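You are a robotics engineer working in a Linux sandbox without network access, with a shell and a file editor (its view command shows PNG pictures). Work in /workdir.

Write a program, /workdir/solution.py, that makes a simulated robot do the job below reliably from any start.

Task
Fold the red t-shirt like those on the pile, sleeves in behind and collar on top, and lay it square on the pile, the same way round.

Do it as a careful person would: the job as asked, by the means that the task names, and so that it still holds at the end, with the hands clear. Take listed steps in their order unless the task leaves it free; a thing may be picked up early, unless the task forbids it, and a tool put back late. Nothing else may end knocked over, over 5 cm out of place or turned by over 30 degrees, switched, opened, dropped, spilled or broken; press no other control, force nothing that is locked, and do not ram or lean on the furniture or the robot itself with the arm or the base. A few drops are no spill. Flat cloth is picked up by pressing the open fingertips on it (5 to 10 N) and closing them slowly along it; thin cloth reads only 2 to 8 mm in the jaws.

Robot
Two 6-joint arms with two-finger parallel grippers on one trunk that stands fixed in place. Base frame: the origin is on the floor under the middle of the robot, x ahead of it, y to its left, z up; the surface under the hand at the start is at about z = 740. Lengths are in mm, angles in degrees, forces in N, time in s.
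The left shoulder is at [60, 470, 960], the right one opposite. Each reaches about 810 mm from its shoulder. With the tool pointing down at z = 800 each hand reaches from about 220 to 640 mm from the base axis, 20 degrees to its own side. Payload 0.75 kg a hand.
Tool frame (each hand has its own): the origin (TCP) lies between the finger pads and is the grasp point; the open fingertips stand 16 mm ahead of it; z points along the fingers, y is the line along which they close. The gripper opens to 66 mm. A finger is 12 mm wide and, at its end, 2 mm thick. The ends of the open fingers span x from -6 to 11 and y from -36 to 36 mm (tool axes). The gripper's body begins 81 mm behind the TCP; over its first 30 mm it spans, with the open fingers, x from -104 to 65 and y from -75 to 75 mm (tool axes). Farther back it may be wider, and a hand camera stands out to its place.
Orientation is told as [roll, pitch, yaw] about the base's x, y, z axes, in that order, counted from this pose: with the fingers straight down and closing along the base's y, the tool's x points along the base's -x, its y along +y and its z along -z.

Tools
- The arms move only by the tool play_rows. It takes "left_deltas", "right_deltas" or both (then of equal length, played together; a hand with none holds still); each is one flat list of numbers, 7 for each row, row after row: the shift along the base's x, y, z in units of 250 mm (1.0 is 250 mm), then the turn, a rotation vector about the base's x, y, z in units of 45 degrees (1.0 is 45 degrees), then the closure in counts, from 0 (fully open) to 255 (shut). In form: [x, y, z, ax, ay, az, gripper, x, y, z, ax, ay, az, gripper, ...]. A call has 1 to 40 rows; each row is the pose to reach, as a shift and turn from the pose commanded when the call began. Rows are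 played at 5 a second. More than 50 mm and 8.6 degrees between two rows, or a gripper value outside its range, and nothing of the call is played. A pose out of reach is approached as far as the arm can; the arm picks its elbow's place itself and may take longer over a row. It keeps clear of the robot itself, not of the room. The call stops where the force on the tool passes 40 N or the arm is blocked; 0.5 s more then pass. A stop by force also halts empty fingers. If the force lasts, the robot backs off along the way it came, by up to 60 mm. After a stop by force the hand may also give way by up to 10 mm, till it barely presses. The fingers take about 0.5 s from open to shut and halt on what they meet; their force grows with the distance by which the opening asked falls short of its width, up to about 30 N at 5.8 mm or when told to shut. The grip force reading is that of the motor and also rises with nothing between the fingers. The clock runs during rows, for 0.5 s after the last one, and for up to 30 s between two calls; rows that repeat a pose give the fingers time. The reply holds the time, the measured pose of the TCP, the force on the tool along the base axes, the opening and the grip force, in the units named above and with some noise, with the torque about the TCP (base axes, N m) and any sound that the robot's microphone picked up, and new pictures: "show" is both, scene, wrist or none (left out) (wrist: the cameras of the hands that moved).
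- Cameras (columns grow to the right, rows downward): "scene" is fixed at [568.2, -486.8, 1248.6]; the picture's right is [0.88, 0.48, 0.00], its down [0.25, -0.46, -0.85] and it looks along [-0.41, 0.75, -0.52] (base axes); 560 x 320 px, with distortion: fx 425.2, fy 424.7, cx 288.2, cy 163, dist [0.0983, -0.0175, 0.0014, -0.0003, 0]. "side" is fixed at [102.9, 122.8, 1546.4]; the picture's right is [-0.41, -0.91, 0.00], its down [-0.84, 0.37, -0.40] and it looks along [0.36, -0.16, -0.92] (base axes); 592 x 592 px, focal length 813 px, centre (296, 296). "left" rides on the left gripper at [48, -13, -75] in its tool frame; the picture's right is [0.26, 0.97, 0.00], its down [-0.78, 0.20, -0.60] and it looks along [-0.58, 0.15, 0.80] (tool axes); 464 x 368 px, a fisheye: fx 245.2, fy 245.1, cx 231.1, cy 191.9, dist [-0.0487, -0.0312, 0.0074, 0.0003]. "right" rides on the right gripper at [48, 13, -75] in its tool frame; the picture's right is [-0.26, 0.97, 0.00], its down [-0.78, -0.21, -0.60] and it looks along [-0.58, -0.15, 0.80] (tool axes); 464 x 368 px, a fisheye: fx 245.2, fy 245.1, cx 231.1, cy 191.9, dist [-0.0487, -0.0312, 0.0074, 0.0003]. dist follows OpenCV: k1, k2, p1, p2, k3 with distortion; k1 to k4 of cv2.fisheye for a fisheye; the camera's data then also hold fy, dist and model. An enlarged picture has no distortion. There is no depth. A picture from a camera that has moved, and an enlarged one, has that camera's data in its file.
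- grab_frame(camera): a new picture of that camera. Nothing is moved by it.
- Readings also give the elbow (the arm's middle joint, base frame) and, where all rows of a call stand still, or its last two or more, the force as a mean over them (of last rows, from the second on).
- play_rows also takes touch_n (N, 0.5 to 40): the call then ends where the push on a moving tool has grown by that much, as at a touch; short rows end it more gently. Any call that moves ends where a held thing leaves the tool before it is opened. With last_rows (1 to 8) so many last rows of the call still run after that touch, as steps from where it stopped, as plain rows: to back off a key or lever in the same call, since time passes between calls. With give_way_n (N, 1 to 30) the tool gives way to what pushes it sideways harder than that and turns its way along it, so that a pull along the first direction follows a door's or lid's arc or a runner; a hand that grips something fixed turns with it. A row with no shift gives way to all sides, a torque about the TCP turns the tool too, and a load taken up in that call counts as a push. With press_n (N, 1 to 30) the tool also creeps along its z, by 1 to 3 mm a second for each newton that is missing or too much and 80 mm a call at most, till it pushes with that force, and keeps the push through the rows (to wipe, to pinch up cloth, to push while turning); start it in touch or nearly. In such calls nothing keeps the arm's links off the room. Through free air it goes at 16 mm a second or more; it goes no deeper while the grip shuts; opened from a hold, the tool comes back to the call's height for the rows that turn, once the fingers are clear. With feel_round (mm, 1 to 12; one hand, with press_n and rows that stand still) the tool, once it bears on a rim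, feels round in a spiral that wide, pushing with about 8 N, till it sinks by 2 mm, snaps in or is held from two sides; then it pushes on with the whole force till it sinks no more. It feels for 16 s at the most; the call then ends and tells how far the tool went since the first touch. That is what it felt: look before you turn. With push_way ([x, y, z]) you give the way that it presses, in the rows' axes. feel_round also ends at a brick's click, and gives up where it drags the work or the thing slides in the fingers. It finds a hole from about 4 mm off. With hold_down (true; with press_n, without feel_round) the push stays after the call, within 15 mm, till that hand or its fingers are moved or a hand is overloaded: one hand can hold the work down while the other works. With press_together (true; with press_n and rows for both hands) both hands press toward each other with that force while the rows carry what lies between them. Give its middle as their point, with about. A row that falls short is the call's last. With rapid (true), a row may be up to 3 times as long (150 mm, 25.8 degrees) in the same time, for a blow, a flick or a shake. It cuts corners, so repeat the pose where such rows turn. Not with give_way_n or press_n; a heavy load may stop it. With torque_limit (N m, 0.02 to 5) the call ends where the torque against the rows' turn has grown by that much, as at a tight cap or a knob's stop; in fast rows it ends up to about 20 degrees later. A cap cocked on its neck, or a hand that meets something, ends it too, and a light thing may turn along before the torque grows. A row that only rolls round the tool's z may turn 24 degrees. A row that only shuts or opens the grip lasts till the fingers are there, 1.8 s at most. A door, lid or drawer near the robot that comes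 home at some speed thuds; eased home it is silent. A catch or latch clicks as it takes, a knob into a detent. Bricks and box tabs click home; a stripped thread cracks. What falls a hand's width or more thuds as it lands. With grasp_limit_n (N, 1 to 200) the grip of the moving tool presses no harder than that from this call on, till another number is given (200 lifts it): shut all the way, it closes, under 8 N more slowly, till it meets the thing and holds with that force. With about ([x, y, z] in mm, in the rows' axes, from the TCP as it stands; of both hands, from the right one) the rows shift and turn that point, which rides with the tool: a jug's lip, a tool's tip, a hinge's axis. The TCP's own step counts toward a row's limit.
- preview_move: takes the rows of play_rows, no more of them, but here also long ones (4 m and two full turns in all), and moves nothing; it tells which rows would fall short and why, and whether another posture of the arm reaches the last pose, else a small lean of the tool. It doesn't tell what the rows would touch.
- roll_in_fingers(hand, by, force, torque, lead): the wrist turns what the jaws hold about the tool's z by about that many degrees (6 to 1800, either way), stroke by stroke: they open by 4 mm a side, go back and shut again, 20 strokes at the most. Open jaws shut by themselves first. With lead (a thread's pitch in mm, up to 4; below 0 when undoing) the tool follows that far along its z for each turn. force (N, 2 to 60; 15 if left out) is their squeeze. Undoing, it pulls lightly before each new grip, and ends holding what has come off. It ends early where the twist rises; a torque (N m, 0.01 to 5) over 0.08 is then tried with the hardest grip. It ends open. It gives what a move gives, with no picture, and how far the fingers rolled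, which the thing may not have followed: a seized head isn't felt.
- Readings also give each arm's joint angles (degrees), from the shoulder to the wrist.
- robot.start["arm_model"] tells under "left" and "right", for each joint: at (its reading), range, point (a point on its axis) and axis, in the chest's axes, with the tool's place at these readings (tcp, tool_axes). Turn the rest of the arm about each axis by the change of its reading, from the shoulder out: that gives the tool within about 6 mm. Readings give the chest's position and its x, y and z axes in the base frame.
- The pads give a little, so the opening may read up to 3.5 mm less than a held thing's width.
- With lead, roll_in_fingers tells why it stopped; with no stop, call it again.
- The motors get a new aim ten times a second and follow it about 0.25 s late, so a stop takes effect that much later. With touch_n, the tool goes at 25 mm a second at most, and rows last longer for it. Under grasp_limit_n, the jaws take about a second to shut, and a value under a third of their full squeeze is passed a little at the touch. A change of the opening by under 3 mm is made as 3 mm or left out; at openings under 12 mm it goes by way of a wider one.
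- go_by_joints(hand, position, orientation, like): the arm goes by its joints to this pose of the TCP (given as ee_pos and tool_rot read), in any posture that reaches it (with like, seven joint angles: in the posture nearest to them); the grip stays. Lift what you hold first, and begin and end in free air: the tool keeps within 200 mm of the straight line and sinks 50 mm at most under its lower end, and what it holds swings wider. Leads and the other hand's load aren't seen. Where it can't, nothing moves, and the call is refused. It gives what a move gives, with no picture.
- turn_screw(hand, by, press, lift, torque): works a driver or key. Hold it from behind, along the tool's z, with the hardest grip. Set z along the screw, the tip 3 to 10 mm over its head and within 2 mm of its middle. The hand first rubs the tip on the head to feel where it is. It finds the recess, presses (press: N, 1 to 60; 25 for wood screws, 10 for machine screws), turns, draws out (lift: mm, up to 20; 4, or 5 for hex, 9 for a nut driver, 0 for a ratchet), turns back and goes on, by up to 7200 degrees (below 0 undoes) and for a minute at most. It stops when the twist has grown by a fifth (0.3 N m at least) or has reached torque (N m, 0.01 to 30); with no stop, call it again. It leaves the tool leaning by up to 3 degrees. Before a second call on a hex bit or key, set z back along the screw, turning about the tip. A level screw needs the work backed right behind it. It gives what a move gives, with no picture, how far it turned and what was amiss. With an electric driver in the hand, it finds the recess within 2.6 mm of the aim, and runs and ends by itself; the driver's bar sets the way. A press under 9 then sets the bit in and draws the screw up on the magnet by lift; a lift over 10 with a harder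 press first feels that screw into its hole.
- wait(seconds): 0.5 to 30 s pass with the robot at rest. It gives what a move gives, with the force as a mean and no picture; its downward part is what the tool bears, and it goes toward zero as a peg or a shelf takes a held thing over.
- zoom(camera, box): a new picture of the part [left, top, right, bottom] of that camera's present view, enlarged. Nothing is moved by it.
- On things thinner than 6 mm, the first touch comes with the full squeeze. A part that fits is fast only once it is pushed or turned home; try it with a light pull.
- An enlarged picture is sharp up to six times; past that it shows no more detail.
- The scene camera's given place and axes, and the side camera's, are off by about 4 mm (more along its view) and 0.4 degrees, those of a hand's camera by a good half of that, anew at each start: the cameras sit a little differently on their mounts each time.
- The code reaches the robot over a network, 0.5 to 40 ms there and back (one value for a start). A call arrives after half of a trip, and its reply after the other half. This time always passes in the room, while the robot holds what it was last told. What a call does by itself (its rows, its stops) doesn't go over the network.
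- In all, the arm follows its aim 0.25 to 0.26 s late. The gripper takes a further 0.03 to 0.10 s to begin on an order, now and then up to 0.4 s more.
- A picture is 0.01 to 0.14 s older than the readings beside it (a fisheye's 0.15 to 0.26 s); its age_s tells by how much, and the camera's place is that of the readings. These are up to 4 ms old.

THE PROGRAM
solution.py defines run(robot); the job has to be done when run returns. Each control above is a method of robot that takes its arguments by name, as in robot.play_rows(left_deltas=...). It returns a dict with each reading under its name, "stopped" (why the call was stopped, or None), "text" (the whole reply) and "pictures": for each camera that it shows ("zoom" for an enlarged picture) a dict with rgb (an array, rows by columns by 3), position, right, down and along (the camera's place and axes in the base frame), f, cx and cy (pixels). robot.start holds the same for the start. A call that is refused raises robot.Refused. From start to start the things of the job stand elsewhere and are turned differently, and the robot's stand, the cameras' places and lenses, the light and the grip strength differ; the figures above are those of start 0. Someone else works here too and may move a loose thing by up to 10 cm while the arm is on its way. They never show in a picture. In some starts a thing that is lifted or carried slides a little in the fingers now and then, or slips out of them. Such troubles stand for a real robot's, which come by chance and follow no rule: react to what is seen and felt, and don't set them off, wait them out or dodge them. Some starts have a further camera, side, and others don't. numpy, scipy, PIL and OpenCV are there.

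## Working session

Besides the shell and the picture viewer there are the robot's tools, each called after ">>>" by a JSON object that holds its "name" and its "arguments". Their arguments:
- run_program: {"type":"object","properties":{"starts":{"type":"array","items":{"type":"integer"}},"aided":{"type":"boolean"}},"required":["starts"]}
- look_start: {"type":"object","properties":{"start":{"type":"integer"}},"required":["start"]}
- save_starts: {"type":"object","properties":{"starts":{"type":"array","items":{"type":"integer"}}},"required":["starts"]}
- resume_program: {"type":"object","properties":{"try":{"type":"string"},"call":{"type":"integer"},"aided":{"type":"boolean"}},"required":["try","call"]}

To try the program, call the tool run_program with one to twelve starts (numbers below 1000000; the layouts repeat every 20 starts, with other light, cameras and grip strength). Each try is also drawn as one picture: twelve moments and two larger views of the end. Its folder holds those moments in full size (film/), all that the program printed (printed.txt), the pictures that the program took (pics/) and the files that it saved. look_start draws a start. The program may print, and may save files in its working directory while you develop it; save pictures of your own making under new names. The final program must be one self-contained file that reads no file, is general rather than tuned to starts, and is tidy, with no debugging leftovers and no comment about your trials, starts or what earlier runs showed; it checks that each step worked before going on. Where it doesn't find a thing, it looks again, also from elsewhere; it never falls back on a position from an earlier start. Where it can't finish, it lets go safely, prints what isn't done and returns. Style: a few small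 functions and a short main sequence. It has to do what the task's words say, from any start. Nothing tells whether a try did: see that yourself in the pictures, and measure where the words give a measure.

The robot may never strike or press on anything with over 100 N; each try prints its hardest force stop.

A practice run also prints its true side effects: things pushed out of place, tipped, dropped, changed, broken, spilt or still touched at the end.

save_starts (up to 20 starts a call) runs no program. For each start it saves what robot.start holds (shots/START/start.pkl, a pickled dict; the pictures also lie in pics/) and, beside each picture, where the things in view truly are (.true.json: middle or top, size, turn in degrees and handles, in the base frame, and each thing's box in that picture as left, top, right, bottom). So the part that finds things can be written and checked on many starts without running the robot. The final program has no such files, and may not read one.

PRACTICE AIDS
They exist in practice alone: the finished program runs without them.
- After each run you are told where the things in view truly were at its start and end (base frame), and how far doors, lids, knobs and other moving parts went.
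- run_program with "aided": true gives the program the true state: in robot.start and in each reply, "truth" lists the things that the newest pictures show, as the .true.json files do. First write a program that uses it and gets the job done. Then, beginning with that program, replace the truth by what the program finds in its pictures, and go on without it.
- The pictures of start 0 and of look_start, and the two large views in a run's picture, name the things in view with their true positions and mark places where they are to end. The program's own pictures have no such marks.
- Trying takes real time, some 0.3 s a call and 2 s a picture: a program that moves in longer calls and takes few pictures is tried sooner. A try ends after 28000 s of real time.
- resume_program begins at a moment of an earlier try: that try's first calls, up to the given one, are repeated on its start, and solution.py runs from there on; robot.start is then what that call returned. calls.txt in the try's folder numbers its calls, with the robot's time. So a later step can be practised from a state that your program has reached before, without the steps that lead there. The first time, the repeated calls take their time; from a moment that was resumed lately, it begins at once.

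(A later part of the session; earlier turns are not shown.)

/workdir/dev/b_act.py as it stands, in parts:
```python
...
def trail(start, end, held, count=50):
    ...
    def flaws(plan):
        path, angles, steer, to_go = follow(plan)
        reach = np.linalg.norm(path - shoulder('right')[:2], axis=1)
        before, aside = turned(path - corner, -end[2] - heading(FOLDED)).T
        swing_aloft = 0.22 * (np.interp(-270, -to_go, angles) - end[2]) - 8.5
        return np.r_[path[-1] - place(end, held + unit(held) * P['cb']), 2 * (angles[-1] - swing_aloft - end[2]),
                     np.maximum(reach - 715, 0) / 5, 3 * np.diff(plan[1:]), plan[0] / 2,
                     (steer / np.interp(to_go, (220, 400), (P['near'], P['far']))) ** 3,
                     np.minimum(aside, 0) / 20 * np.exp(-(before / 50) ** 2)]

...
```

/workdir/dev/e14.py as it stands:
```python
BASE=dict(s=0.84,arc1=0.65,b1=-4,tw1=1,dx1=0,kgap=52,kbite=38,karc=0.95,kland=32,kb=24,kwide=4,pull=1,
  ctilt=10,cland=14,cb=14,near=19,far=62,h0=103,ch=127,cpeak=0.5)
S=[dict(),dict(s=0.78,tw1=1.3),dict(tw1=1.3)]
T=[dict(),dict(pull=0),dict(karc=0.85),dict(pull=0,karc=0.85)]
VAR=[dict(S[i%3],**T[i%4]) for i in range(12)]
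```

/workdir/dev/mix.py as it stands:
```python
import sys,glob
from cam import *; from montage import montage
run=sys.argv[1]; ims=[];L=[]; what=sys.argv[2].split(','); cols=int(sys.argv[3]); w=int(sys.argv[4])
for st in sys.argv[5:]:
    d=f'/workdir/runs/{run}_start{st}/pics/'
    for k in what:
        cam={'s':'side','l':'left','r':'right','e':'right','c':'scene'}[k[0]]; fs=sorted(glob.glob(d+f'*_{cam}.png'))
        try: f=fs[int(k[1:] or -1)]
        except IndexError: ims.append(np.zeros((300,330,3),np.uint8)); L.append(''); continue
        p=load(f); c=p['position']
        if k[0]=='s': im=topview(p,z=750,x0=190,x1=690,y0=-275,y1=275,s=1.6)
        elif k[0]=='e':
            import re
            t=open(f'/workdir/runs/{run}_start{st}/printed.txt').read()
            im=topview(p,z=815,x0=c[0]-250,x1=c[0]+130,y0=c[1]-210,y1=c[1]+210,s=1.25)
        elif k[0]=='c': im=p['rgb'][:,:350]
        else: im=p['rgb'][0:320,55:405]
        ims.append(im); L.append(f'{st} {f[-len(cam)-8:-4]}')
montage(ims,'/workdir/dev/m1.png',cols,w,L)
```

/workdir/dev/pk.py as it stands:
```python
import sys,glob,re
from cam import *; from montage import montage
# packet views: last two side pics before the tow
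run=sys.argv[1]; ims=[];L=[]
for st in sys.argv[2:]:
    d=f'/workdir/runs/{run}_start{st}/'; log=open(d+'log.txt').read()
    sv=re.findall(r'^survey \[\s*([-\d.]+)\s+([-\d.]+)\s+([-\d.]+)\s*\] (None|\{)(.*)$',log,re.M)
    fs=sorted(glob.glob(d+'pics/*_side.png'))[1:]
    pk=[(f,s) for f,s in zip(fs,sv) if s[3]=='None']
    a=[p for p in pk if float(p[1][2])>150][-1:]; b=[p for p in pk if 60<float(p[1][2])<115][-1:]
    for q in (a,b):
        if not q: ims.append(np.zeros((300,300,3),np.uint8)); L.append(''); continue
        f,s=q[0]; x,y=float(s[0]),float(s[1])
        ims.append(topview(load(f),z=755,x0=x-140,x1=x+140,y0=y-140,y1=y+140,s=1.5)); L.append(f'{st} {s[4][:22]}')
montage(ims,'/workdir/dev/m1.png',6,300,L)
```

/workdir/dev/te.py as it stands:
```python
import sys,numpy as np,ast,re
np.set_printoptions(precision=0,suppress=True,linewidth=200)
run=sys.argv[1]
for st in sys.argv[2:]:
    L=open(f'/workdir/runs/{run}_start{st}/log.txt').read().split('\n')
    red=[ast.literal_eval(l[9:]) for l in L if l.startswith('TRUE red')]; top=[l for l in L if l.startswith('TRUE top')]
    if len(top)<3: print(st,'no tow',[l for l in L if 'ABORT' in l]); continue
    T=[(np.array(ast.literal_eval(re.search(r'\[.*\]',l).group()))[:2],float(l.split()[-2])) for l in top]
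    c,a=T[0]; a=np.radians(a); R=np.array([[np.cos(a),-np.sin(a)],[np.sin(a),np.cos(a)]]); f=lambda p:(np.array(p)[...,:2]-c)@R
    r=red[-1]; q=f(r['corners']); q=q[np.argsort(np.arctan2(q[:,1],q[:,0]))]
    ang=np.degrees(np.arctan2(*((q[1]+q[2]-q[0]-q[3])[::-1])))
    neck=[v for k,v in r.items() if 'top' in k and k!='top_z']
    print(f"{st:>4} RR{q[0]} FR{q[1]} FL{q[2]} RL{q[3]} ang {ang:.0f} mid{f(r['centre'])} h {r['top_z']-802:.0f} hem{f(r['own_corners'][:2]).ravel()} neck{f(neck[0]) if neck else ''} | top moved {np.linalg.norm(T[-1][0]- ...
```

View /workdir/dev/m1.png

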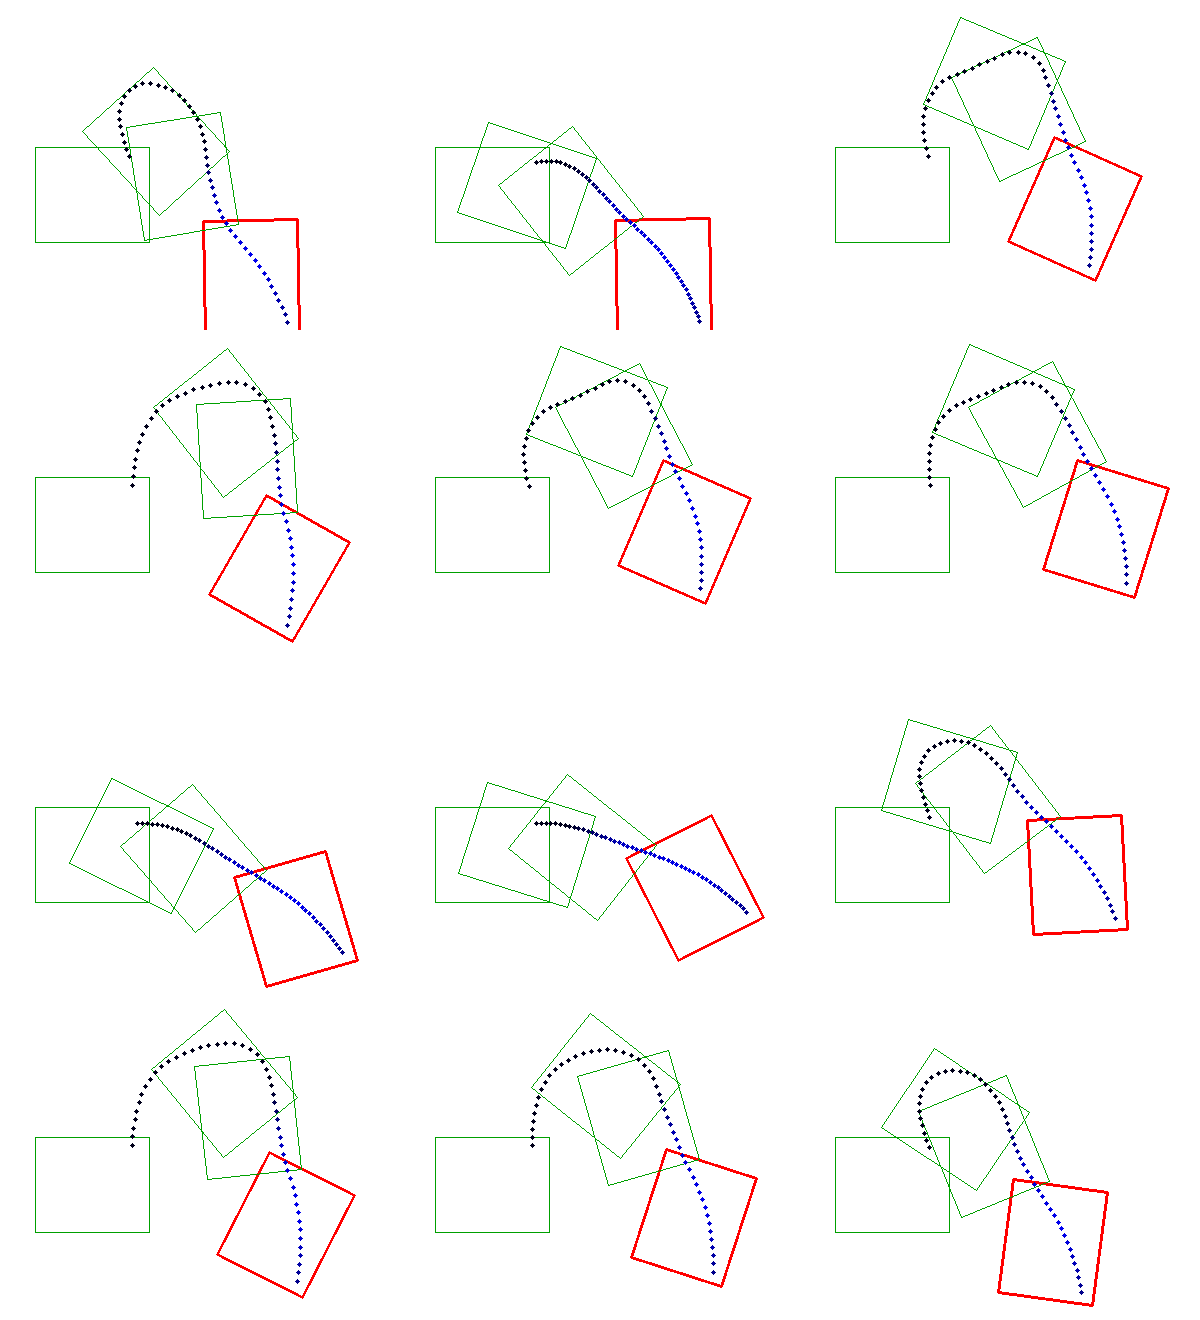

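```bash
cd /workdir/dev; tail -8 /tmp/mock/log.txt; cat mock.py
```

```text
  File "solution.py", line 830, in run
    try: _run(robot)
         ~~~~^^^^^^^
  File "solution.py", line 753, in run
    shirt = survey(arms, Shirt(vec(200, 0, 0), {}), anywhere=True)
TypeError: survey() got an unexpected keyword argument 'anywhere'

PRINT CRASH
import sys,os,pickle,numpy as np,cv2
from scipy.spatial.transform import Rotation as Rot
from cam import start
st=int(sys.argv[1]); os.makedirs('/tmp/mock',exist_ok=True); os.chdir('/tmp/mock'); open('log.txt','w').close()
G={}; exec(compile(open('/workdir/solution.py').read(),'solution.py','exec'),G)
D=G['FINGERS_DOWN']
class Arm:
    def __init__(s,m):
        s.m=m; s.q0=np.radians(m['at']); s.q=s.q0.copy(); s.ax=np.array(m['axis']); s.pt=np.array(m['point'])+[0,0,960]
        s.p0=np.array(m['tcp'])+[0,0,960]; s.R0=Rot.from_matrix(np.array(m['tool_axes']).T); s.rng=np.array(m['range']); s.ext=np.array([[999.,-999]]*7)
    def fk(s,q):
        R=np.eye(3); t=np.zeros(3); A=[];Pt=[]
        for i in range(7):
            A.append(R@s.ax[i]); Pt.append(R@s.pt[i]+t)
            r=Rot.from_rotvec(s.ax[i]*(q[i]-s.q0[i])).as_matrix(); t=t+R@(s.pt[i]-r@s.pt[i]); R=R@r
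        p=R@s.p0+t; A=np.array(A); return p,Rot.from_matrix(R)*s.R0,np.vstack([np.cross(A,p-np.array(Pt)).T,A.T*200])
    def ik(s,p,R):
        for _ in range(30):
            a,b,J=s.fk(s.q); e=np.r_[p-a,(R*b.inv()).as_rotvec()*200]
            if np.linalg.norm(e)<.3: break
            s.q=s.q+np.clip(np.linalg.solve(J.T@J+30*np.eye(7),J.T@e),-.3,.3)
        d=np.degrees(s.q); s.ext[:,0]=np.minimum(s.ext[:,0],d); s.ext[:,1]=np.maximum(s.ext[:,1],d)
        bad=[i for i in range(7) if i!=2 and not s.rng[i,0]+1.5<d[i]<s.rng[i,1]-1.5]
        return (bad,d.round(),round(np.linalg.norm(e))) if bad or np.linalg.norm(e)>2 else None
class Robot:
    class Refused(Exception): pass
    def __init__(s):
        s.start=start(st); s.t=0; s.n=0
        import json,glob
        tr=[t for f in glob.glob(f'/workdir/shots/{st}/pics/*.true.json') for t in (lambda d: d if isinstance(d,list) else d.get('things',d))(json.load(open(f)))]
        s.start['truth']=tr; s.r={k:v for k,v in s.start.items() if k!='pictures'}
        s.arm={h:Arm(s.start['arm_model'][h]) for h in ('left','right')}
        s.cam={}
        for h in s.arm:
            p=s.start['pictures'][h]; R=Rot.from_euler('xyz',s.r[h+'_tool_rot'],degrees=True).as_matrix()
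            s.cam[h]=(R.T@(np.array(p['position'])-s.r[h+'_ee_pos']),{k:R.T@p[k] for k in('right','down','along')})
    def play_rows(s,**kw):
        for h in s.arm:
            if h+'_deltas' not in kw: continue
            rows=np.array(kw[h+'_deltas']).reshape(-1,7); assert len(rows)<=40
            d=np.diff(np.vstack([np.zeros(7),rows]),axis=0); assert np.linalg.norm(d[:,:3],axis=1).max()*250<50,'long'
            p0=np.array(s.r[h+'_ee_pos']); R0=Rot.from_euler('xyz',s.r[h+'_tool_rot'],degrees=True); told=False; Rp=R0
            for row in rows:
                p=p0+row[:3]*250; R=Rot.from_rotvec(np.radians(row[3:6]*45))*R0; assert np.degrees((R*Rp.inv()).magnitude())<8.6; Rp=R
                b=s.arm[h].ik(p,R*D)
                if b and not told:
                    f=sys._getframe(1)
                    while f.f_code.co_name in('move','must','play'): f=f.f_back
                    print('LIMIT',f.f_code.co_name,f.f_lineno,h,p.round(),b); told=True
            s.r[h+'_ee_pos']=list(p); s.r[h+'_tool_rot']=list(R.as_euler('xyz',degrees=True)); s.r[h+'_wrist_force']=[0,0,7]; s.r[h+'_finger_gap']=max(5.5,66*(1-rows[-1,6]/255))
        os.environ.get('ROWS') and print(sys._getframe(3).f_code.co_name,len(rows),end='; '); s.t+=len(rows)*.2+.5; s.n+=1; s.r['time_s']=s.t; s.r['text']=''; s.r['stopped']=None; return dict(s.r)
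    def grab_frame(s,camera):
        p=dict(s.start['pictures'][camera]); s.n+=1
        if camera in s.cam:
            R=Rot.from_euler('xyz',s.r[camera+'_tool_rot'],degrees=True).as_matrix(); o,A=s.cam[camera]
            p['position']=list(R@o+s.r[camera+'_ee_pos']); p.update({k:list(R@v) for k,v in A.items()})
        im=np.full_like(p['rgb'],(200,180,140))
        for poly,z in WORLD():
            X=np.dstack(np.meshgrid(np.arange(poly[:,0].min(),poly[:,0].max(),.5),np.arange(poly[:,1].min(),poly[:,1].max(),.5)))
            m=np.zeros(X.shape[:2],np.uint8); cv2.fillPoly(m,[np.int32((poly-X[0,0])*2)],1); Q=X[m>0]
            u,v=G['pixels'](p,np.c_[Q,np.full(len(Q),z)]); u=np.int32(u+.5); v=np.int32(v+.5); ok=(u>=0)&(v>=0)&(u<im.shape[1])&(v<im.shape[0])
            k=np.zeros(im.shape[:2],np.uint8); k[v[ok],u[ok]]=1; im[cv2.morphologyEx(k,cv2.MORPH_CLOSE,np.ones((3,3)))>0]=(190,70,65)
        p['rgb']=im; return {**s.r,'pictures':{camera:p}}
true=G['Shirt'](np.array([190.,0,0]),{}); rb=Robot()
pl=max((t for t in rb.start['truth'] if t['name'].startswith('folded')),key=lambda t:t['centre'][2],default=dict(centre=[456,-419,792],yaw=-113)); PILE=np.array([*pl['centre'][:2],pl['yaw']+90])
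W={'t':true}
def WORLD(): return [(W['t'].outline(),W['t'].z),(G['place'](PILE,np.array([(-115,-95),(115,-95),(115,95),(-115,95.)])),802)]
_v,_f=G['survey'],G['fold']
def survey(arms,thing):
    if sys._getframe(1).f_code.co_name=='slide': W['t'].pose=thing.pose.copy()
    return _v(arms,thing)
def fold(arms,shirt,grips,flights,crease,pose,*z):
    r=_f(arms,shirt,grips,flights,crease,pose,*z); true.pose=pose.copy(); a,b=crease
    if abs(b[1])>.5: true.sides['left' if a[1]>0 else 'right']=np.array([abs(a[1]),abs(a[1])])
    else: W['t']=G['Packet'](np.r_[G['place'](pose,(108,0)),pose[2]+180],753,(0,0))
    return r
G['survey'],G['fold']=survey,fold
G['run'](rb); print(st,'time',round(rb.t),'calls',rb.n,'pile',PILE)
if len(sys.argv)>2:
    for h in rb.arm: print(h,rb.arm[h].ext.round().T)
```

```bash
cd /workdir; sed -i 's/^def survey(arms,thing):/def survey(arms,thing,anywhere=False):/; s/return _v(arms,thing)/return _v(arms,thing,anywhere)/; s/,753,(0,0))/,753)/' dev/mock.py; sed -i 's/near=19/near=16/' dev/e14.py; python3 dev/mk.py a_base.py,b_act.py,c_dev.py e14.py 2 18 14 10 12 17 9 11 3 4 7 15; cd dev; for s in 2 18 14 12; do timeout 300 python3 mock.py $s | tail -3; done; python3 pt.py "[(305,-353,1),(307,-377,1),(442,-400,-24),(383,-409,-30),(456,-419,-23),(462,-462,-17),(342,-442,16),(404,-440,27),(430,-405,3),(390,-422,-27),(404,-438,-18),(355,-356,-8)]"
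```

```text
The shirt is folded and lies on the pile.
2 time 121 calls 98 pile [ 305. -353.    1.]
The shirt is folded and lies on the pile.
18 time 121 calls 98 pile [ 307. -377.    1.]
LIMIT stack 712 right [ 762. -292.  766.] ([1], array([ 14.,  69.,   0.,  41.,   0.,  25., -36.]), 0)
The shirt is folded and lies on the pile.
14 time 122 calls 98 pile [ 442. -400.  -24.]
LIMIT stack 712 right [ 760. -288.  766.] ([1], array([ 15.,  69.,   0.,  42.,  -0.,  24., -35.]), 0)
The shirt is folded and lies on the pile.
12 time 121 calls 98 pile [ 456 -419  -23]
[ 305. -353.    1.] steer [ 72.  34. -29. -67. -78. -72. -38. -11.  -5. -10.] turn@corner 9 end [-90. -71.] -6.4 reach 718.0 0.05
[ 307. -377.    1.] steer [ 67.  31. -29. -64. -74. -69. -37. -10.  -4. -10.] turn@corner 6 end [-90. -71.] -6.5 reach 717.0 0.04
[ 442. -400.  -24.] steer [ 71.  22. -21. -23. -30. -85. -64. -33. -22. -24.] turn@corner 43 end [-93. -74.] 2.6 reach 731.0 0.05
[ 383. -409.  -30.] steer [ 48.  16. -17. -25. -35. -77. -65. -32. -17. -18.] turn@corner 30 end [-91. -71.] -1.5 reach 720.0 0.04
[ 456. -419.  -23.] steer [ 72.  22. -21. -23. -27. -79. -63. -33. -22. -25.] turn@corner 45 end [-93. -74.] 3.6 reach 732.0 0.06
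[ 462. -462.  -17.] steer [ 63.  22. -19. -24. -29. -71. -55. -30. -21. -23.] turn@corner 40 end [-92. -72.] 2.7 reach 725.0 0.05
[ 342. -442.   16.] steer [-22. -32. -42. -41. -31. -19. -14. -14. -15. -16.] turn@corner 24 end [-91. -70.] -2.1 reach 587.0 0.06
[ 404. -440.   27.] steer [-24. -32. -37. -34. -25. -15. -14. -14. -15. -16.] turn@corner 23 end [-91. -70.] -2.1 reach 587.0 0.06
[ 430. -405.    3.] steer [ 72.  37. -13. -51. -70. -66. -33. -20. -18. -19.] turn@corner 33 end [-91. -72.] -0.3 reach 721.0 0.05
[ 390. -422.  -27.] steer [ 49.  17. -17. -25. -36. -77. -62. -30. -17. -18.] turn@corner 30 end [-91. -71.] -1.2 reach 720.0 0.04
[ 404. -438.  -18.] steer [ 54.  19. -16. -27. -41. -78. -54. -26. -17. -18.] turn@corner 31 end [-91. -71.] -1.3 reach 719.0 0.04
[ 355. -356.   -8.] steer [ 71.  31. -17. -55. -76. -77. -40. -19. -15. -17.] turn@corner 25 end [-91. -72.] -2.4 reach 722.0 0.05
```

```bash
cd /workdir; sed -i 's/near=16/near=17/' dev/e14.py; sed -i 's|np.maximum(reach - 715, 0) / 5|np.maximum(reach - 715, 0) / 3|' dev/b_act.py; python3 dev/mk.py a_base.py,b_act.py,c_dev.py e14.py 2 18 14 10 12 17 9 11 3 4 7 15; cd dev; for s in 14 12; do timeout 300 python3 mock.py $s | tail -3; done; python3 pt.py "[(305,-353,1),(307,-377,1),(442,-400,-24),(383,-409,-30),(456,-419,-23),(462,-462,-17),(342,-442,16),(404,-440,27),(430,-405,3),(390,-422,-27),(404,-438,-18),(355,-356,-8)]" | cut -c1-20,75-
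```

```text
The shirt is folded and lies on the pile.
14 time 122 calls 98 pile [ 442. -400.  -24.]
The shirt is folded and lies on the pile.
12 time 121 calls 98 pile [ 456 -419  -23]
[ 305. -353.    1.] 0.] turn@corner 9 end [-90. -71.] -6.2 reach 716.0 0.05
[ 307. -377.    1.] 0.] turn@corner 6 end [-90. -71.] -6.4 reach 716.0 0.05
[ 442. -400.  -24.] 6.] turn@corner 48 end [-93. -74.] 3.1 reach 723.0 0.06
[ 383. -409.  -30.] 9.] turn@corner 32 end [-91. -71.] -1.1 reach 717.0 0.04
[ 456. -419.  -23.] 6.] turn@corner 50 end [-93. -74.] 4.1 reach 723.0 0.04
[ 462. -462.  -17.] 4.] turn@corner 45 end [-92. -72.] 2.8 reach 719.0 0.04
[ 342. -442.   16.] 6.] turn@corner 24 end [-90. -70.] -2.1 reach 587.0 0.06
[ 404. -440.   27.] 6.] turn@corner 24 end [-90. -70.] -2.1 reach 587.0 0.05
[ 430. -405.    3.] 0.] turn@corner 34 end [-91. -71.] -0.2 reach 718.0 0.04
[ 390. -422.  -27.] 9.] turn@corner 31 end [-91. -71.] -0.9 reach 717.0 0.05
[ 404. -438.  -18.] 0.] turn@corner 32 end [-91. -71.] -0.7 reach 717.0 0.04
[ 355. -356.   -8.] 8.] turn@corner 29 end [-91. -71.] -2.0 reach 718.0 0.05
```

>>> {"name": "run_program", "arguments": {"starts": [2,18,14,10,12,17,9,11,3,4,7,15], "aided": true}}

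```text
start 2: the program ran to its end; ended at 136 s after 99 calls; force stops 0; side effects: none; picture: runs/019_start2/film.png
truly, at the start (base frame, mm): red t-shirt middle [421.0, 0.0, 742.0], its own corners (two of the hem, then the upper outer ends) [[189.0, -167.0, 742.0], [190.0, 166.0, 742.0], [536.0, 252.0, 743.0], [536.0, -253.0, 743.0]], the middle of its top edge [624.0, 0.0, 742.0], 100% lying open; folded red t-shirt middle [305.0, -353.0, 792.0], turned -89.0 degrees; folded red t-shirt middle [312.0, -346.0, 771.0], turned -88.0 degrees; folded red t-shirt middle [305.0, -354.0, 750.0], turned -90.0 degrees
truly, at the end (base frame, mm): red t-shirt middle [304.0, -372.0, 815.0], its own corners (two of the hem, then the upper outer ends) [[405.0, -344.0, 812.0], [384.0, -409.0, 816.0], [336.0, -338.0, 818.0], [313.0, -399.0, 812.0]], the middle of its top edge [409.0, -396.0, 804.0], 28% lying open; folded red t-shirt middle [299.0, -356.0, 792.0], turned -91.0 degrees; folded red t-shirt middle [312.0, -346.0, 771.0], turned -88.0 degrees; folded red t-shirt middle [305.0, -354.0, 750.0], turned -90.0 degrees
The shirt is folded but not stacked as it should be: it does not lie square on the pile.

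start 18: the program ran to its end; ended at 149 s after 105 calls; force stops 0; side effects: none; picture: runs/019_start18/film.png
truly, at the start (base frame, mm): red t-shirt middle [421.0, 0.0, 742.0], its own corners (two of the hem, then the upper outer ends) [[189.0, -167.0, 742.0], [190.0, 166.0, 742.0], [536.0, 252.0, 743.0], [536.0, -253.0, 743.0]], the middle of its top edge [624.0, 0.0, 742.0], 100% lying open; folded red t-shirt middle [307.0, -377.0, 792.0], turned -89.0 degrees; folded red t-shirt middle [314.0, -371.0, 771.0], turned -88.0 degrees; folded red t-shirt middle [307.0, -379.0, 750.0], turned -91.0 degrees
truly, at the end (base frame, mm): red t-shirt middle [300.0, -391.0, 813.0], its own corners (two of the hem, then the upper outer ends) [[385.0, -349.0, 812.0], [376.0, -420.0, 818.0], [366.0, -393.0, 814.0], [302.0, -371.0, 813.0]], the middle of its top edge [413.0, -417.0, 799.0], 30% lying open; folded red t-shirt middle [297.0, -384.0, 792.0], turned -93.0 degrees; folded red t-shirt middle [314.0, -371.0, 771.0], turned -88.0 degrees; folded red t-shirt middle [307.0, -379.0, 750.0], turned -91.0 degrees
The shirt is folded but not stacked as it should be: it does not lie square on the pile.

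start 14: the program ran to its end; ended at 156 s after 104 calls; force stops 0; side effects: none; picture: runs/019_start14/film.png
truly, at the start (base frame, mm): red t-shirt middle [421.0, 0.0, 742.0], its own corners (two of the hem, then the upper outer ends) [[189.0, -167.0, 742.0], [190.0, 166.0, 742.0], [536.0, 252.0, 743.0], [536.0, -253.0, 743.0]], the middle of its top edge [624.0, 0.0, 742.0], 100% lying open; folded red t-shirt middle [442.0, -400.0, 792.0], turned -114.0 degrees; folded red t-shirt middle [447.0, -396.0, 771.0], turned -113.0 degrees; folded red t-shirt middle [439.0, -397.0, 750.0], turned -115.0 degrees
truly, at the end (base frame, mm): red t-shirt middle [426.0, -394.0, 815.0], its own corners (two of the hem, then the upper outer ends) [[535.0, -397.0, 818.0], [517.0, -434.0, 813.0], [436.0, -374.0, 807.0], [428.0, -457.0, 825.0]], the middle of its top edge [528.0, -414.0, 816.0], 27% lying open; folded red t-shirt middle [442.0, -400.0, 792.0], turned -114.0 degrees; folded red t-shirt middle [447.0, -396.0, 771.0], turned -113.0 degrees; folded red t-shirt middle [439.0, -397.0, 750.0], turned -115.0 degrees
The shirt is folded and lies on the pile.

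start 10: the program ran to its end; ended at 143 s after 105 calls; force stops 0; side effects: none; picture: runs/019_start10/film.png
truly, at the start (base frame, mm): red t-shirt middle [421.0, 0.0, 742.0], its own corners (two of the hem, then the upper outer ends) [[190.0, -167.0, 742.0], [190.0, 166.0, 742.0], [536.0, 252.0, 743.0], [536.0, -252.0, 743.0]], the middle of its top edge [624.0, 0.0, 742.0], 100% lying open; folded red t-shirt middle [383.0, -409.0, 792.0], turned -120.0 degrees; folded red t-shirt middle [388.0, -403.0, 771.0], turned -118.0 degrees; folded red t-shirt middle [380.0, -406.0, 750.0], turned -121.0 degrees
truly, at the end (base frame, mm): red t-shirt middle [380.0, -415.0, 814.0], its own corners (two of the hem, then the upper outer ends) [[478.0, -429.0, 812.0], [432.0, -490.0, 813.0], [418.0, -447.0, 809.0], [422.0, -443.0, 811.0]], the middle of its top edge [471.0, -468.0, 795.0], 30% lying open; folded red t-shirt middle [369.0, -410.0, 792.0], turned -123.0 degrees; folded red t-shirt middle [388.0, -403.0, 771.0], turned -119.0 degrees; folded red t-shirt middle [380.0, -406.0, 750.0], turned -121.0 degrees
The shirt is folded but not stacked as it should be: it does not lie square on the pile.

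start 12: the program ran to its end; ended at 141 s after 100 calls; force stops 0; side effects: none; picture: runs/019_start12/film.png
truly, at the start (base frame, mm): red t-shirt middle [421.0, 0.0, 742.0], its own corners (two of the hem, then the upper outer ends) [[190.0, -167.0, 742.0], [190.0, 166.0, 742.0], [536.0, 252.0, 743.0], [536.0, -252.0, 743.0]], the middle of its top edge [624.0, 0.0, 742.0], 100% lying open
truly, at the end (base frame, mm): red t-shirt middle [438.0, -418.0, 815.0], its own corners (two of the hem, then the upper outer ends) [[544.0, -408.0, 812.0], [505.0, -472.0, 811.0], [469.0, -384.0, 820.0], [426.0, -467.0, 817.0]], the middle of its top edge [546.0, -453.0, 804.0], 27% lying open; folded red t-shirt middle [450.0, -422.0, 792.0], turned -114.0 degrees; folded red t-shirt middle [461.0, -415.0, 771.0], turned -112.0 degrees; folded red t-shirt middle [453.0, -417.0, 750.0], turned -115.0 degrees
The shirt is folded and lies on the pile.

start 17: the program ran to its end; ended at 144 s after 112 calls; force stops 0; side effects: none; picture: runs/019_start17/film.png
truly, at the start (base frame, mm): red t-shirt middle [421.0, 0.0, 742.0], its own corners (two of the hem, then the upper outer ends) [[189.0, -167.0, 742.0], [190.0, 166.0, 742.0], [536.0, 252.0, 743.0], [536.0, -253.0, 743.0]], the middle of its top edge [624.0, 0.0, 742.0], 100% lying open; folded red t-shirt middle [462.0, -462.0, 792.0], turned -107.0 degrees; folded red t-shirt middle [467.0, -461.0, 771.0], turned -106.0 degrees; folded red t-shirt middle [460.0, -464.0, 750.0], turned -109.0 degrees
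truly, at the end (base frame, mm): red t-shirt middle [442.0, -449.0, 815.0], its own corners (two of the hem, then the upper outer ends) [[524.0, -446.0, 812.0], [513.0, -466.0, 818.0], [473.0, -438.0, 815.0], [460.0, -441.0, 818.0]], the middle of its top edge [552.0, -486.0, 804.0], 30% lying open; folded red t-shirt middle [459.0, -463.0, 792.0], turned -108.0 degrees; folded red t-shirt middle [467.0, -461.0, 771.0], turned -106.0 degrees; folded red t-shirt middle [460.0, -464.0, 750.0], turned -109.0 degrees
The shirt is folded and lies on the pile.

start 9: the program ran to its end; ended at 134 s after 99 calls; force stops 0; side effects: none; picture: runs/019_start9/film.png
truly, at the start (base frame, mm): red t-shirt middle [421.0, 0.0, 742.0], its own corners (two of the hem, then the upper outer ends) [[189.0, -167.0, 742.0], [190.0, 166.0, 742.0], [536.0, 252.0, 743.0], [536.0, -253.0, 743.0]], the middle of its top edge [624.0, 0.0, 742.0], 100% lying open; folded red t-shirt middle [342.0, -442.0, 792.0], turned -74.0 degrees; folded red t-shirt middle [347.0, -434.0, 771.0], turned -73.0 degrees
truly, at the end (base frame, mm): red t-shirt middle [319.0, -437.0, 814.0], its own corners (two of the hem, then the upper outer ends) [[414.0, -365.0, 816.0], [426.0, -441.0, 812.0], [336.0, -408.0, 808.0], [319.0, -455.0, 821.0]], the middle of its top edge [416.0, -396.0, 811.0], 28% lying open; folded red t-shirt middle [341.0, -443.0, 792.0], turned -74.0 degrees; folded red t-shirt middle [347.0, -434.0, 771.0], turned -73.0 degrees; folded red t-shirt middle [344.0, -439.0, 750.0], turned -76.0 degrees
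The shirt is folded but not stacked as it should be: it does not lie square on the pile.

start 11: the program ran to its end; ended at 140 s after 104 calls; force stops 0; side effects: none; picture: runs/019_start11/film.png
truly, at the start (base frame, mm): red t-shirt middle [421.0, 0.0, 742.0], its own corners (two of the hem, then the upper outer ends) [[190.0, -167.0, 742.0], [190.0, 166.0, 742.0], [536.0, 252.0, 743.0], [536.0, -252.0, 743.0]], the middle of its top edge [624.0, 0.0, 742.0], 100% lying open; folded red t-shirt middle [404.0, -440.0, 792.0], turned -63.0 degrees; folded red t-shirt middle [406.0, -437.0, 771.0], turned -62.0 degrees; folded red t-shirt middle [405.0, -446.0, 750.0], turned -64.0 degrees
truly, at the end (base frame, mm): red t-shirt middle [404.0, -441.0, 814.0], its own corners (two of the hem, then the upper outer ends) [[470.0, -369.0, 812.0], [499.0, -446.0, 812.0], [426.0, -396.0, 811.0], [430.0, -439.0, 811.0]], the middle of its top edge [506.0, -400.0, 795.0], 30% lying open; folded red t-shirt middle [396.0, -453.0, 792.0], turned -66.0 degrees; folded red t-shirt middle [406.0, -438.0, 771.0], turned -62.0 degrees; folded red t-shirt middle [405.0, -446.0, 750.0], turned -64.0 degrees
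The shirt is folded and lies on the pile.

start 3: the program ran to its end; ended at 140 s after 105 calls; force stops 0; side effects: none; picture: runs/019_start3/film.png
truly, at the start (base frame, mm): red t-shirt middle [421.0, 0.0, 742.0], its own corners (two of the hem, then the upper outer ends) [[189.0, -167.0, 742.0], [190.0, 166.0, 742.0], [536.0, 252.0, 743.0], [536.0, -253.0, 743.0]], the middle of its top edge [624.0, 0.0, 742.0], 100% lying open; folded red t-shirt middle [430.0, -405.0, 792.0], turned -87.0 degrees; folded red t-shirt middle [437.0, -397.0, 771.0], turned -85.0 degrees; folded red t-shirt middle [432.0, -405.0, 750.0], turned -88.0 degrees
truly, at the end (base frame, mm): red t-shirt middle [418.0, -400.0, 814.0], its own corners (two of the hem, then the upper outer ends) [[515.0, -352.0, 812.0], [509.0, -397.0, 813.0], [453.0, -376.0, 809.0], [424.0, -432.0, 822.0]], the middle of its top edge [526.0, -402.0, 813.0], 28% lying open; folded red t-shirt middle [427.0, -408.0, 792.0], turned -87.0 degrees; folded red t-shirt middle [437.0, -397.0, 771.0], turned -85.0 degrees; folded red t-shirt middle [432.0, -405.0, 750.0], turned -88.0 degrees
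The shirt is folded and lies on the pile.

start 4: the program ran to its end; ended at 142 s after 110 calls; force stops 0; side effects: none; picture: runs/019_start4/film.png
truly, at the start (base frame, mm): red t-shirt middle [421.0, 0.0, 742.0], its own corners (two of the hem, then the upper outer ends) [[189.0, -167.0, 742.0], [190.0, 166.0, 742.0], [536.0, 252.0, 743.0], [536.0, -253.0, 743.0]], the middle of its top edge [624.0, 0.0, 742.0], 100% lying open; folded red t-shirt middle [390.0, -422.0, 792.0], turned -117.0 degrees; folded red t-shirt middle [395.0, -416.0, 771.0], turned -116.0 degrees; folded red t-shirt middle [387.0, -419.0, 750.0], turned -119.0 degrees
truly, at the end (base frame, mm): red t-shirt middle [384.0, -428.0, 813.0], its own corners (two of the hem, then the upper outer ends) [[482.0, -439.0, 811.0], [440.0, -504.0, 812.0], [428.0, -443.0, 814.0], [382.0, -430.0, 814.0]], the middle of its top edge [478.0, -485.0, 800.0], 31% lying open; folded red t-shirt middle [378.0, -425.0, 792.0], turned -121.0 degrees; folded red t-shirt middle [394.0, -416.0, 771.0], turned -116.0 degrees; folded red t-shirt middle [387.0, -419.0, 750.0], turned -119.0 degrees
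The shirt is folded but not stacked as it should be: it does not lie square on the pile.

start 7: the program ran to its end; ended at 142 s after 98 calls; force stops 0; side effects: none; picture: runs/019_start7/film.png
truly, at the start (base frame, mm): red t-shirt middle [421.0, 0.0, 742.0], its own corners (two of the hem, then the upper outer ends) [[189.0, -167.0, 742.0], [190.0, 166.0, 742.0], [536.0, 252.0, 743.0], [536.0, -253.0, 743.0]], the middle of its top edge [624.0, 0.0, 742.0], 100% lying open; folded red t-shirt middle [404.0, -438.0, 792.0], turned -108.0 degrees; folded red t-shirt middle [409.0, -438.0, 771.0], turned -106.0 degrees; folded red t-shirt middle [402.0, -440.0, 750.0], turned -109.0 degrees
truly, at the end (base frame, mm): red t-shirt middle [392.0, -429.0, 815.0], its own corners (two of the hem, then the upper outer ends) [[498.0, -422.0, 816.0], [480.0, -487.0, 812.0], [444.0, -420.0, 815.0], [390.0, -433.0, 811.0]], the middle of its top edge [493.0, -464.0, 809.0], 29% lying open; folded red t-shirt middle [400.0, -440.0, 792.0], turned -108.0 degrees; folded red t-shirt middle [409.0, -438.0, 771.0], turned -106.0 degrees; folded red t-shirt middle [402.0, -440.0, 750.0], turned -109.0 degrees
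The shirt is folded and lies on the pile.

start 15: the program ran to its end; ended at 146 s after 104 calls; force stops 0; side effects: none; picture: runs/019_start15/film.png
truly, at the start (base frame, mm): red t-shirt middle [421.0, 0.0, 742.0], its own corners (two of the hem, then the upper outer ends) [[189.0, -167.0, 742.0], [190.0, 166.0, 742.0], [536.0, 252.0, 743.0], [536.0, -253.0, 743.0]], the middle of its top edge [624.0, 0.0, 742.0], 100% lying open; folded red t-shirt middle [449.0, -423.0, 792.0], turned -95.0 degrees; folded red t-shirt middle [455.0, -422.0, 771.0], turned -94.0 degrees; folded red t-shirt middle [449.0, -430.0, 750.0], turned -97.0 degrees
truly, at the end (base frame, mm): red t-shirt middle [435.0, -425.0, 815.0], its own corners (two of the hem, then the upper outer ends) [[532.0, -403.0, 813.0], [509.0, -479.0, 817.0], [477.0, -426.0, 810.0], [439.0, -449.0, 825.0]], the middle of its top edge [548.0, -447.0, 804.0], 29% lying open; folded red t-shirt middle [441.0, -430.0, 792.0], turned -98.0 degrees; folded red t-shirt middle [455.0, -422.0, 771.0], turned -94.0 degrees; folded red t-shirt middle [449.0, -430.0, 750.0], turned -97.0 degrees
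The shirt is folded and lies on the pile.
```

```bash
cd /workdir/dev; S="2 18 14 10 12 17 9 11 3 4 7 15"; python3 te.py 019 $S; python3 off.py $(for s in $S; do echo 019_start$s; done) | cut -c1-230; for s in $S; do echo $s $(head -1 ../runs/019_start$s/log.txt) $(grep overhang ../runs/019_start$s/log.txt) $(grep '^tow' ../runs/019_start$s/log.txt | sed 's/.*turn at/turn at/' | cut -c1-20); done; sed -i 's/fs=sorted(glob.glob(d+.pics\/\*_side.png.))\[1:\]/allf=sorted(glob.glob(d+"pics\/*.png")); fs=[f for i,f in enumerate(allf) if f.endswith("side.png") and allf[i-1].endswith("scene.png")][1:]/' pk.py; python3 pk.py 019 $S; cp m1.png m2.png;  python3 mix.py 019 r-2 4 400 $S
```

```text
   2 RR[-107.  -99.] FR[  85. -120.] FL[107.  70.] RL[-86.  84.] ang -5 mid[ -1. -19.] h 33 hem[100.   7.  78. -57.] neck | top moved 7 -2
  18 RR[-116.  -96.] FR[  80. -131.] FL[105.  61.] RL[-91.  89.] ang -9 mid[ -7. -14.] h 41 hem[ 78.  27.  68. -44.] neck | top moved 12 -4
  14 RR[-92. -93.] FR[ 92. -75.] FL[ 73. 110.] RL[-133.   68.] ang 9 mid[-17.  -1.] h 35 hem[84. 41. 82. -1.] neck | top moved 0 0
  10 RR[-99. -96.] FR[ 101. -108.] FL[101.  94.] RL[-98.  84.] ang -0 mid[ 0. -7.] h 33 hem[ 92.  30.  83. -46.] neck | top moved 14 -3
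  12 RR[-108.  -87.] FR[100. -78.] FL[ 72. 100.] RL[-121.   73.] ang 5 mid[-17.  -6.] h 36 hem[ 77.  45.  66. -30.] neck | top moved 7 -1
  17 RR[-117.  -80.] FR[ 92. -90.] FL[ 71. 117.] RL[-128.   87.] ang 3 mid[-23.   7.] h 36 hem[55. 33. 50. 11.] neck | top moved 3 -1
   9 RR[-109.  -77.] FR[ 82. -84.] FL[ 84. 114.] RL[-121.   89.] ang 3 mid[-21.  11.] h 35 hem[ 90.  54.  81. -22.] neck | top moved 1 0
  11 RR[-105.  -86.] FR[  98. -109.] FL[106.  83.] RL[-95.  96.] ang -5 mid[-0. -1.] h 33 hem[ 91.  33.  82. -48.] neck | top moved 15 -3
   3 RR[-103.  -85.] FR[ 89. -96.] FL[ 75. 113.] RL[-119.   82.] ang 3 mid[-12.   6.] h 32 hem[88. 48. 79.  4.] neck | top moved 4 0
   4 RR[-108.  -90.] FR[  94. -115.] FL[105.  83.] RL[-92.  91.] ang -5 mid[-3. -8.] h 35 hem[ 90.  27.  82. -50.] neck | top moved 12 -4
   7 RR[-101.  -94.] FR[ 90. -92.] FL[ 78. 109.] RL[-120.   86.] ang 4 mid[-14.   5.] h 38 hem[ 84.  44.  87. -23.] neck | top moved 4 0
  15 RR[-116.  -90.] FR[ 91. -97.] FL[99. 78.] RL[-105.   94.] ang -3 mid[-14.  -3.] h 33 hem[ 81.  27.  65. -51.] neck | top moved 11 -3
019   2 ang   2.8 R[106.  94.] L[83. 69.] hem est  -19 true  -20 moved [37.  6.] | neck0    2 topmid   -2 | land [264. -13.] w 127 shifts [ 0. -3.][-4.  8.] | neck1 [258.   2.] OFF   16 dx   24 neck-land   15 crease [416.  -6.]
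019  18 ang  -0.6 R[103.  77.] L[87. 98.] hem est  -23 true  -23 moved [ 15. -10.] | neck0  -16 topmid  -10 | land [211. -21.] w 146 shifts [ 9. -3.][6. 1.] | neck1 [173. -11.] OFF   22 dx  -38 neck-land   10 crease [390. -22.]
019  14 ang   1.2 R[83. 80.] L[84. 88.] hem est  -22 true  -24 moved [44.  4.] | neck0  -15 topmid  -14 | land [269. -23.] w 130 shifts [ -2. -11.][ 0. -5.] | neck1 [234. -19.] OFF    2 dx    4 neck-land    4 crease [432.  -9.]
019  10 ang   2.8 R[94. 96.] L[92. 93.] hem est  -30 true  -30 moved [ 6. 10.] | neck0   -8 topmid   -9 | land [210. -28.] w 160 shifts [ 5. -2.][2. 5.] | neck1 [175. -22.] OFF   -2 dx  -21 neck-land    6 crease [384. -18.]
019  12 ang   1.4 R[97. 77.] L[86. 71.] hem est  -18 true  -18 moved [44.  8.] | neck0  -11 topmid   -2 | land [266. -15.] w 113 shifts [7. 3.][-4. -5.] | neck1 [213. -17.] OFF   -7 dx  -26 neck-land   -2 crease [429.  -8.]
019  17 ang  -1.7 R[89. 89.] L[75. 90.] hem est  -10 true  -12 moved [23. -6.] | neck0  -14 topmid  -14 | land [209.  -7.] w 147 shifts [7. 3.][-3.  5.] | neck1 [172.   7.] OFF   25 dx  -38 neck-land   14 crease [388.  -9.]
019   9 ang   0.7 R[79. 79.] L[ 90. 101.] hem est  -28 true  -32 moved [44. 10.] | neck0  -34 topmid  -24 | land [270. -29.] w 146 shifts [  9. -10.][ 6. -4.] | neck1 [234. -34.] OFF  -12 dx   -4 neck-land   -5 crease [435. -26.]
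019  11 ang   5.5 R[94. 90.] L[90. 92.] hem est  -43 true  -44 moved [6. 5.] | neck0   -3 topmid   -3 | land [215. -39.] w 155 shifts [-1. -7.][-2. -2.] | neck1 [174. -49.] OFF  -10 dx  -22 neck-land  -10 crease [389. -26.]
019   3 ang   0.8 R[86. 82.] L[84. 79.] hem est  -18 true  -18 moved [48. -8.] | neck0  -16 topmid  -12 | land [271. -20.] w 123 shifts [ 3. -6.][11. -3.] | neck1 [231. -11.] OFF   16 dx  -12 neck-land    9 crease [435. -12.]
019   4 ang  -0.5 R[95. 86.] L[ 82. 100.] hem est  -22 true  -23 moved [8. 1.] | neck0  -21 topmid  -16 | land [205. -24.] w 153 shifts [ -1. -14.][ 2. -2.] | neck1 [169. -28.] OFF   -6 dx  -22 neck-land   -4 crease [378. -20.]
019   7 ang   5.4 R[87. 87.] L[85. 98.] hem est  -46 true  -46 moved [44. -3.] | neck0    2 topmid    1 | land [268. -34.] w 149 shifts [ 1. -8.][2. 4.] | neck1 [225. -35.] OFF   14 dx   -8 neck-land   -1 crease [431. -27.]
019  15 ang   2.0 R[96. 94.] L[85. 82.] hem est  -17 true  -19 moved [8. 6.] | neck0   -5 topmid   -5 | land [212. -15.] w 151 shifts [ 1. -2.][2. 3.] | neck1 [175. -18.] OFF   -5 dx  -26 neck-land   -3 crease [386. -12.]
2 {} overhang [12.6 31.3] turn at corner 4.710
18 {'s': 0.78, 'tw1': 1.3, 'pull': 0} overhang [ 6.1 25.2] turn at corner 0.032
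14 {'tw1': 1.3, 'karc': 0.85} overhang [ 7.8 10.8] turn at corner 45.94
10 {'pull': 0, 'karc': 0.85} overhang [ 2.6 26.9] turn at corner 29.99
12 {'s': 0.78, 'tw1': 1.3} overhang [10.4 4. ] turn at corner 48.35
17 {'tw1': 1.3, 'pull': 0} overhang [ 9.6 22.3] turn at corner 46.08
9 {'karc': 0.85} overhang [10.9 26.6] turn at corner 25.14
11 {'s': 0.78, 'tw1': 1.3, 'pull': 0, 'karc': 0.85} overhang [ 3. 17.5] turn at corner 22.65
3 {'tw1': 1.3} overhang [-3.5 11.8] turn at corner 30.25
4 {'pull': 0} overhang [ 1.8 29.5] turn at corner 29.56
7 {'s': 0.78, 'tw1': 1.3, 'karc': 0.85} overhang [ 3.5 16. ] turn at corner 31.93
15 {'tw1': 1.3, 'pull': 0, 'karc': 0.85} overhang [1.1 9.9] turn at corner 38.87
```

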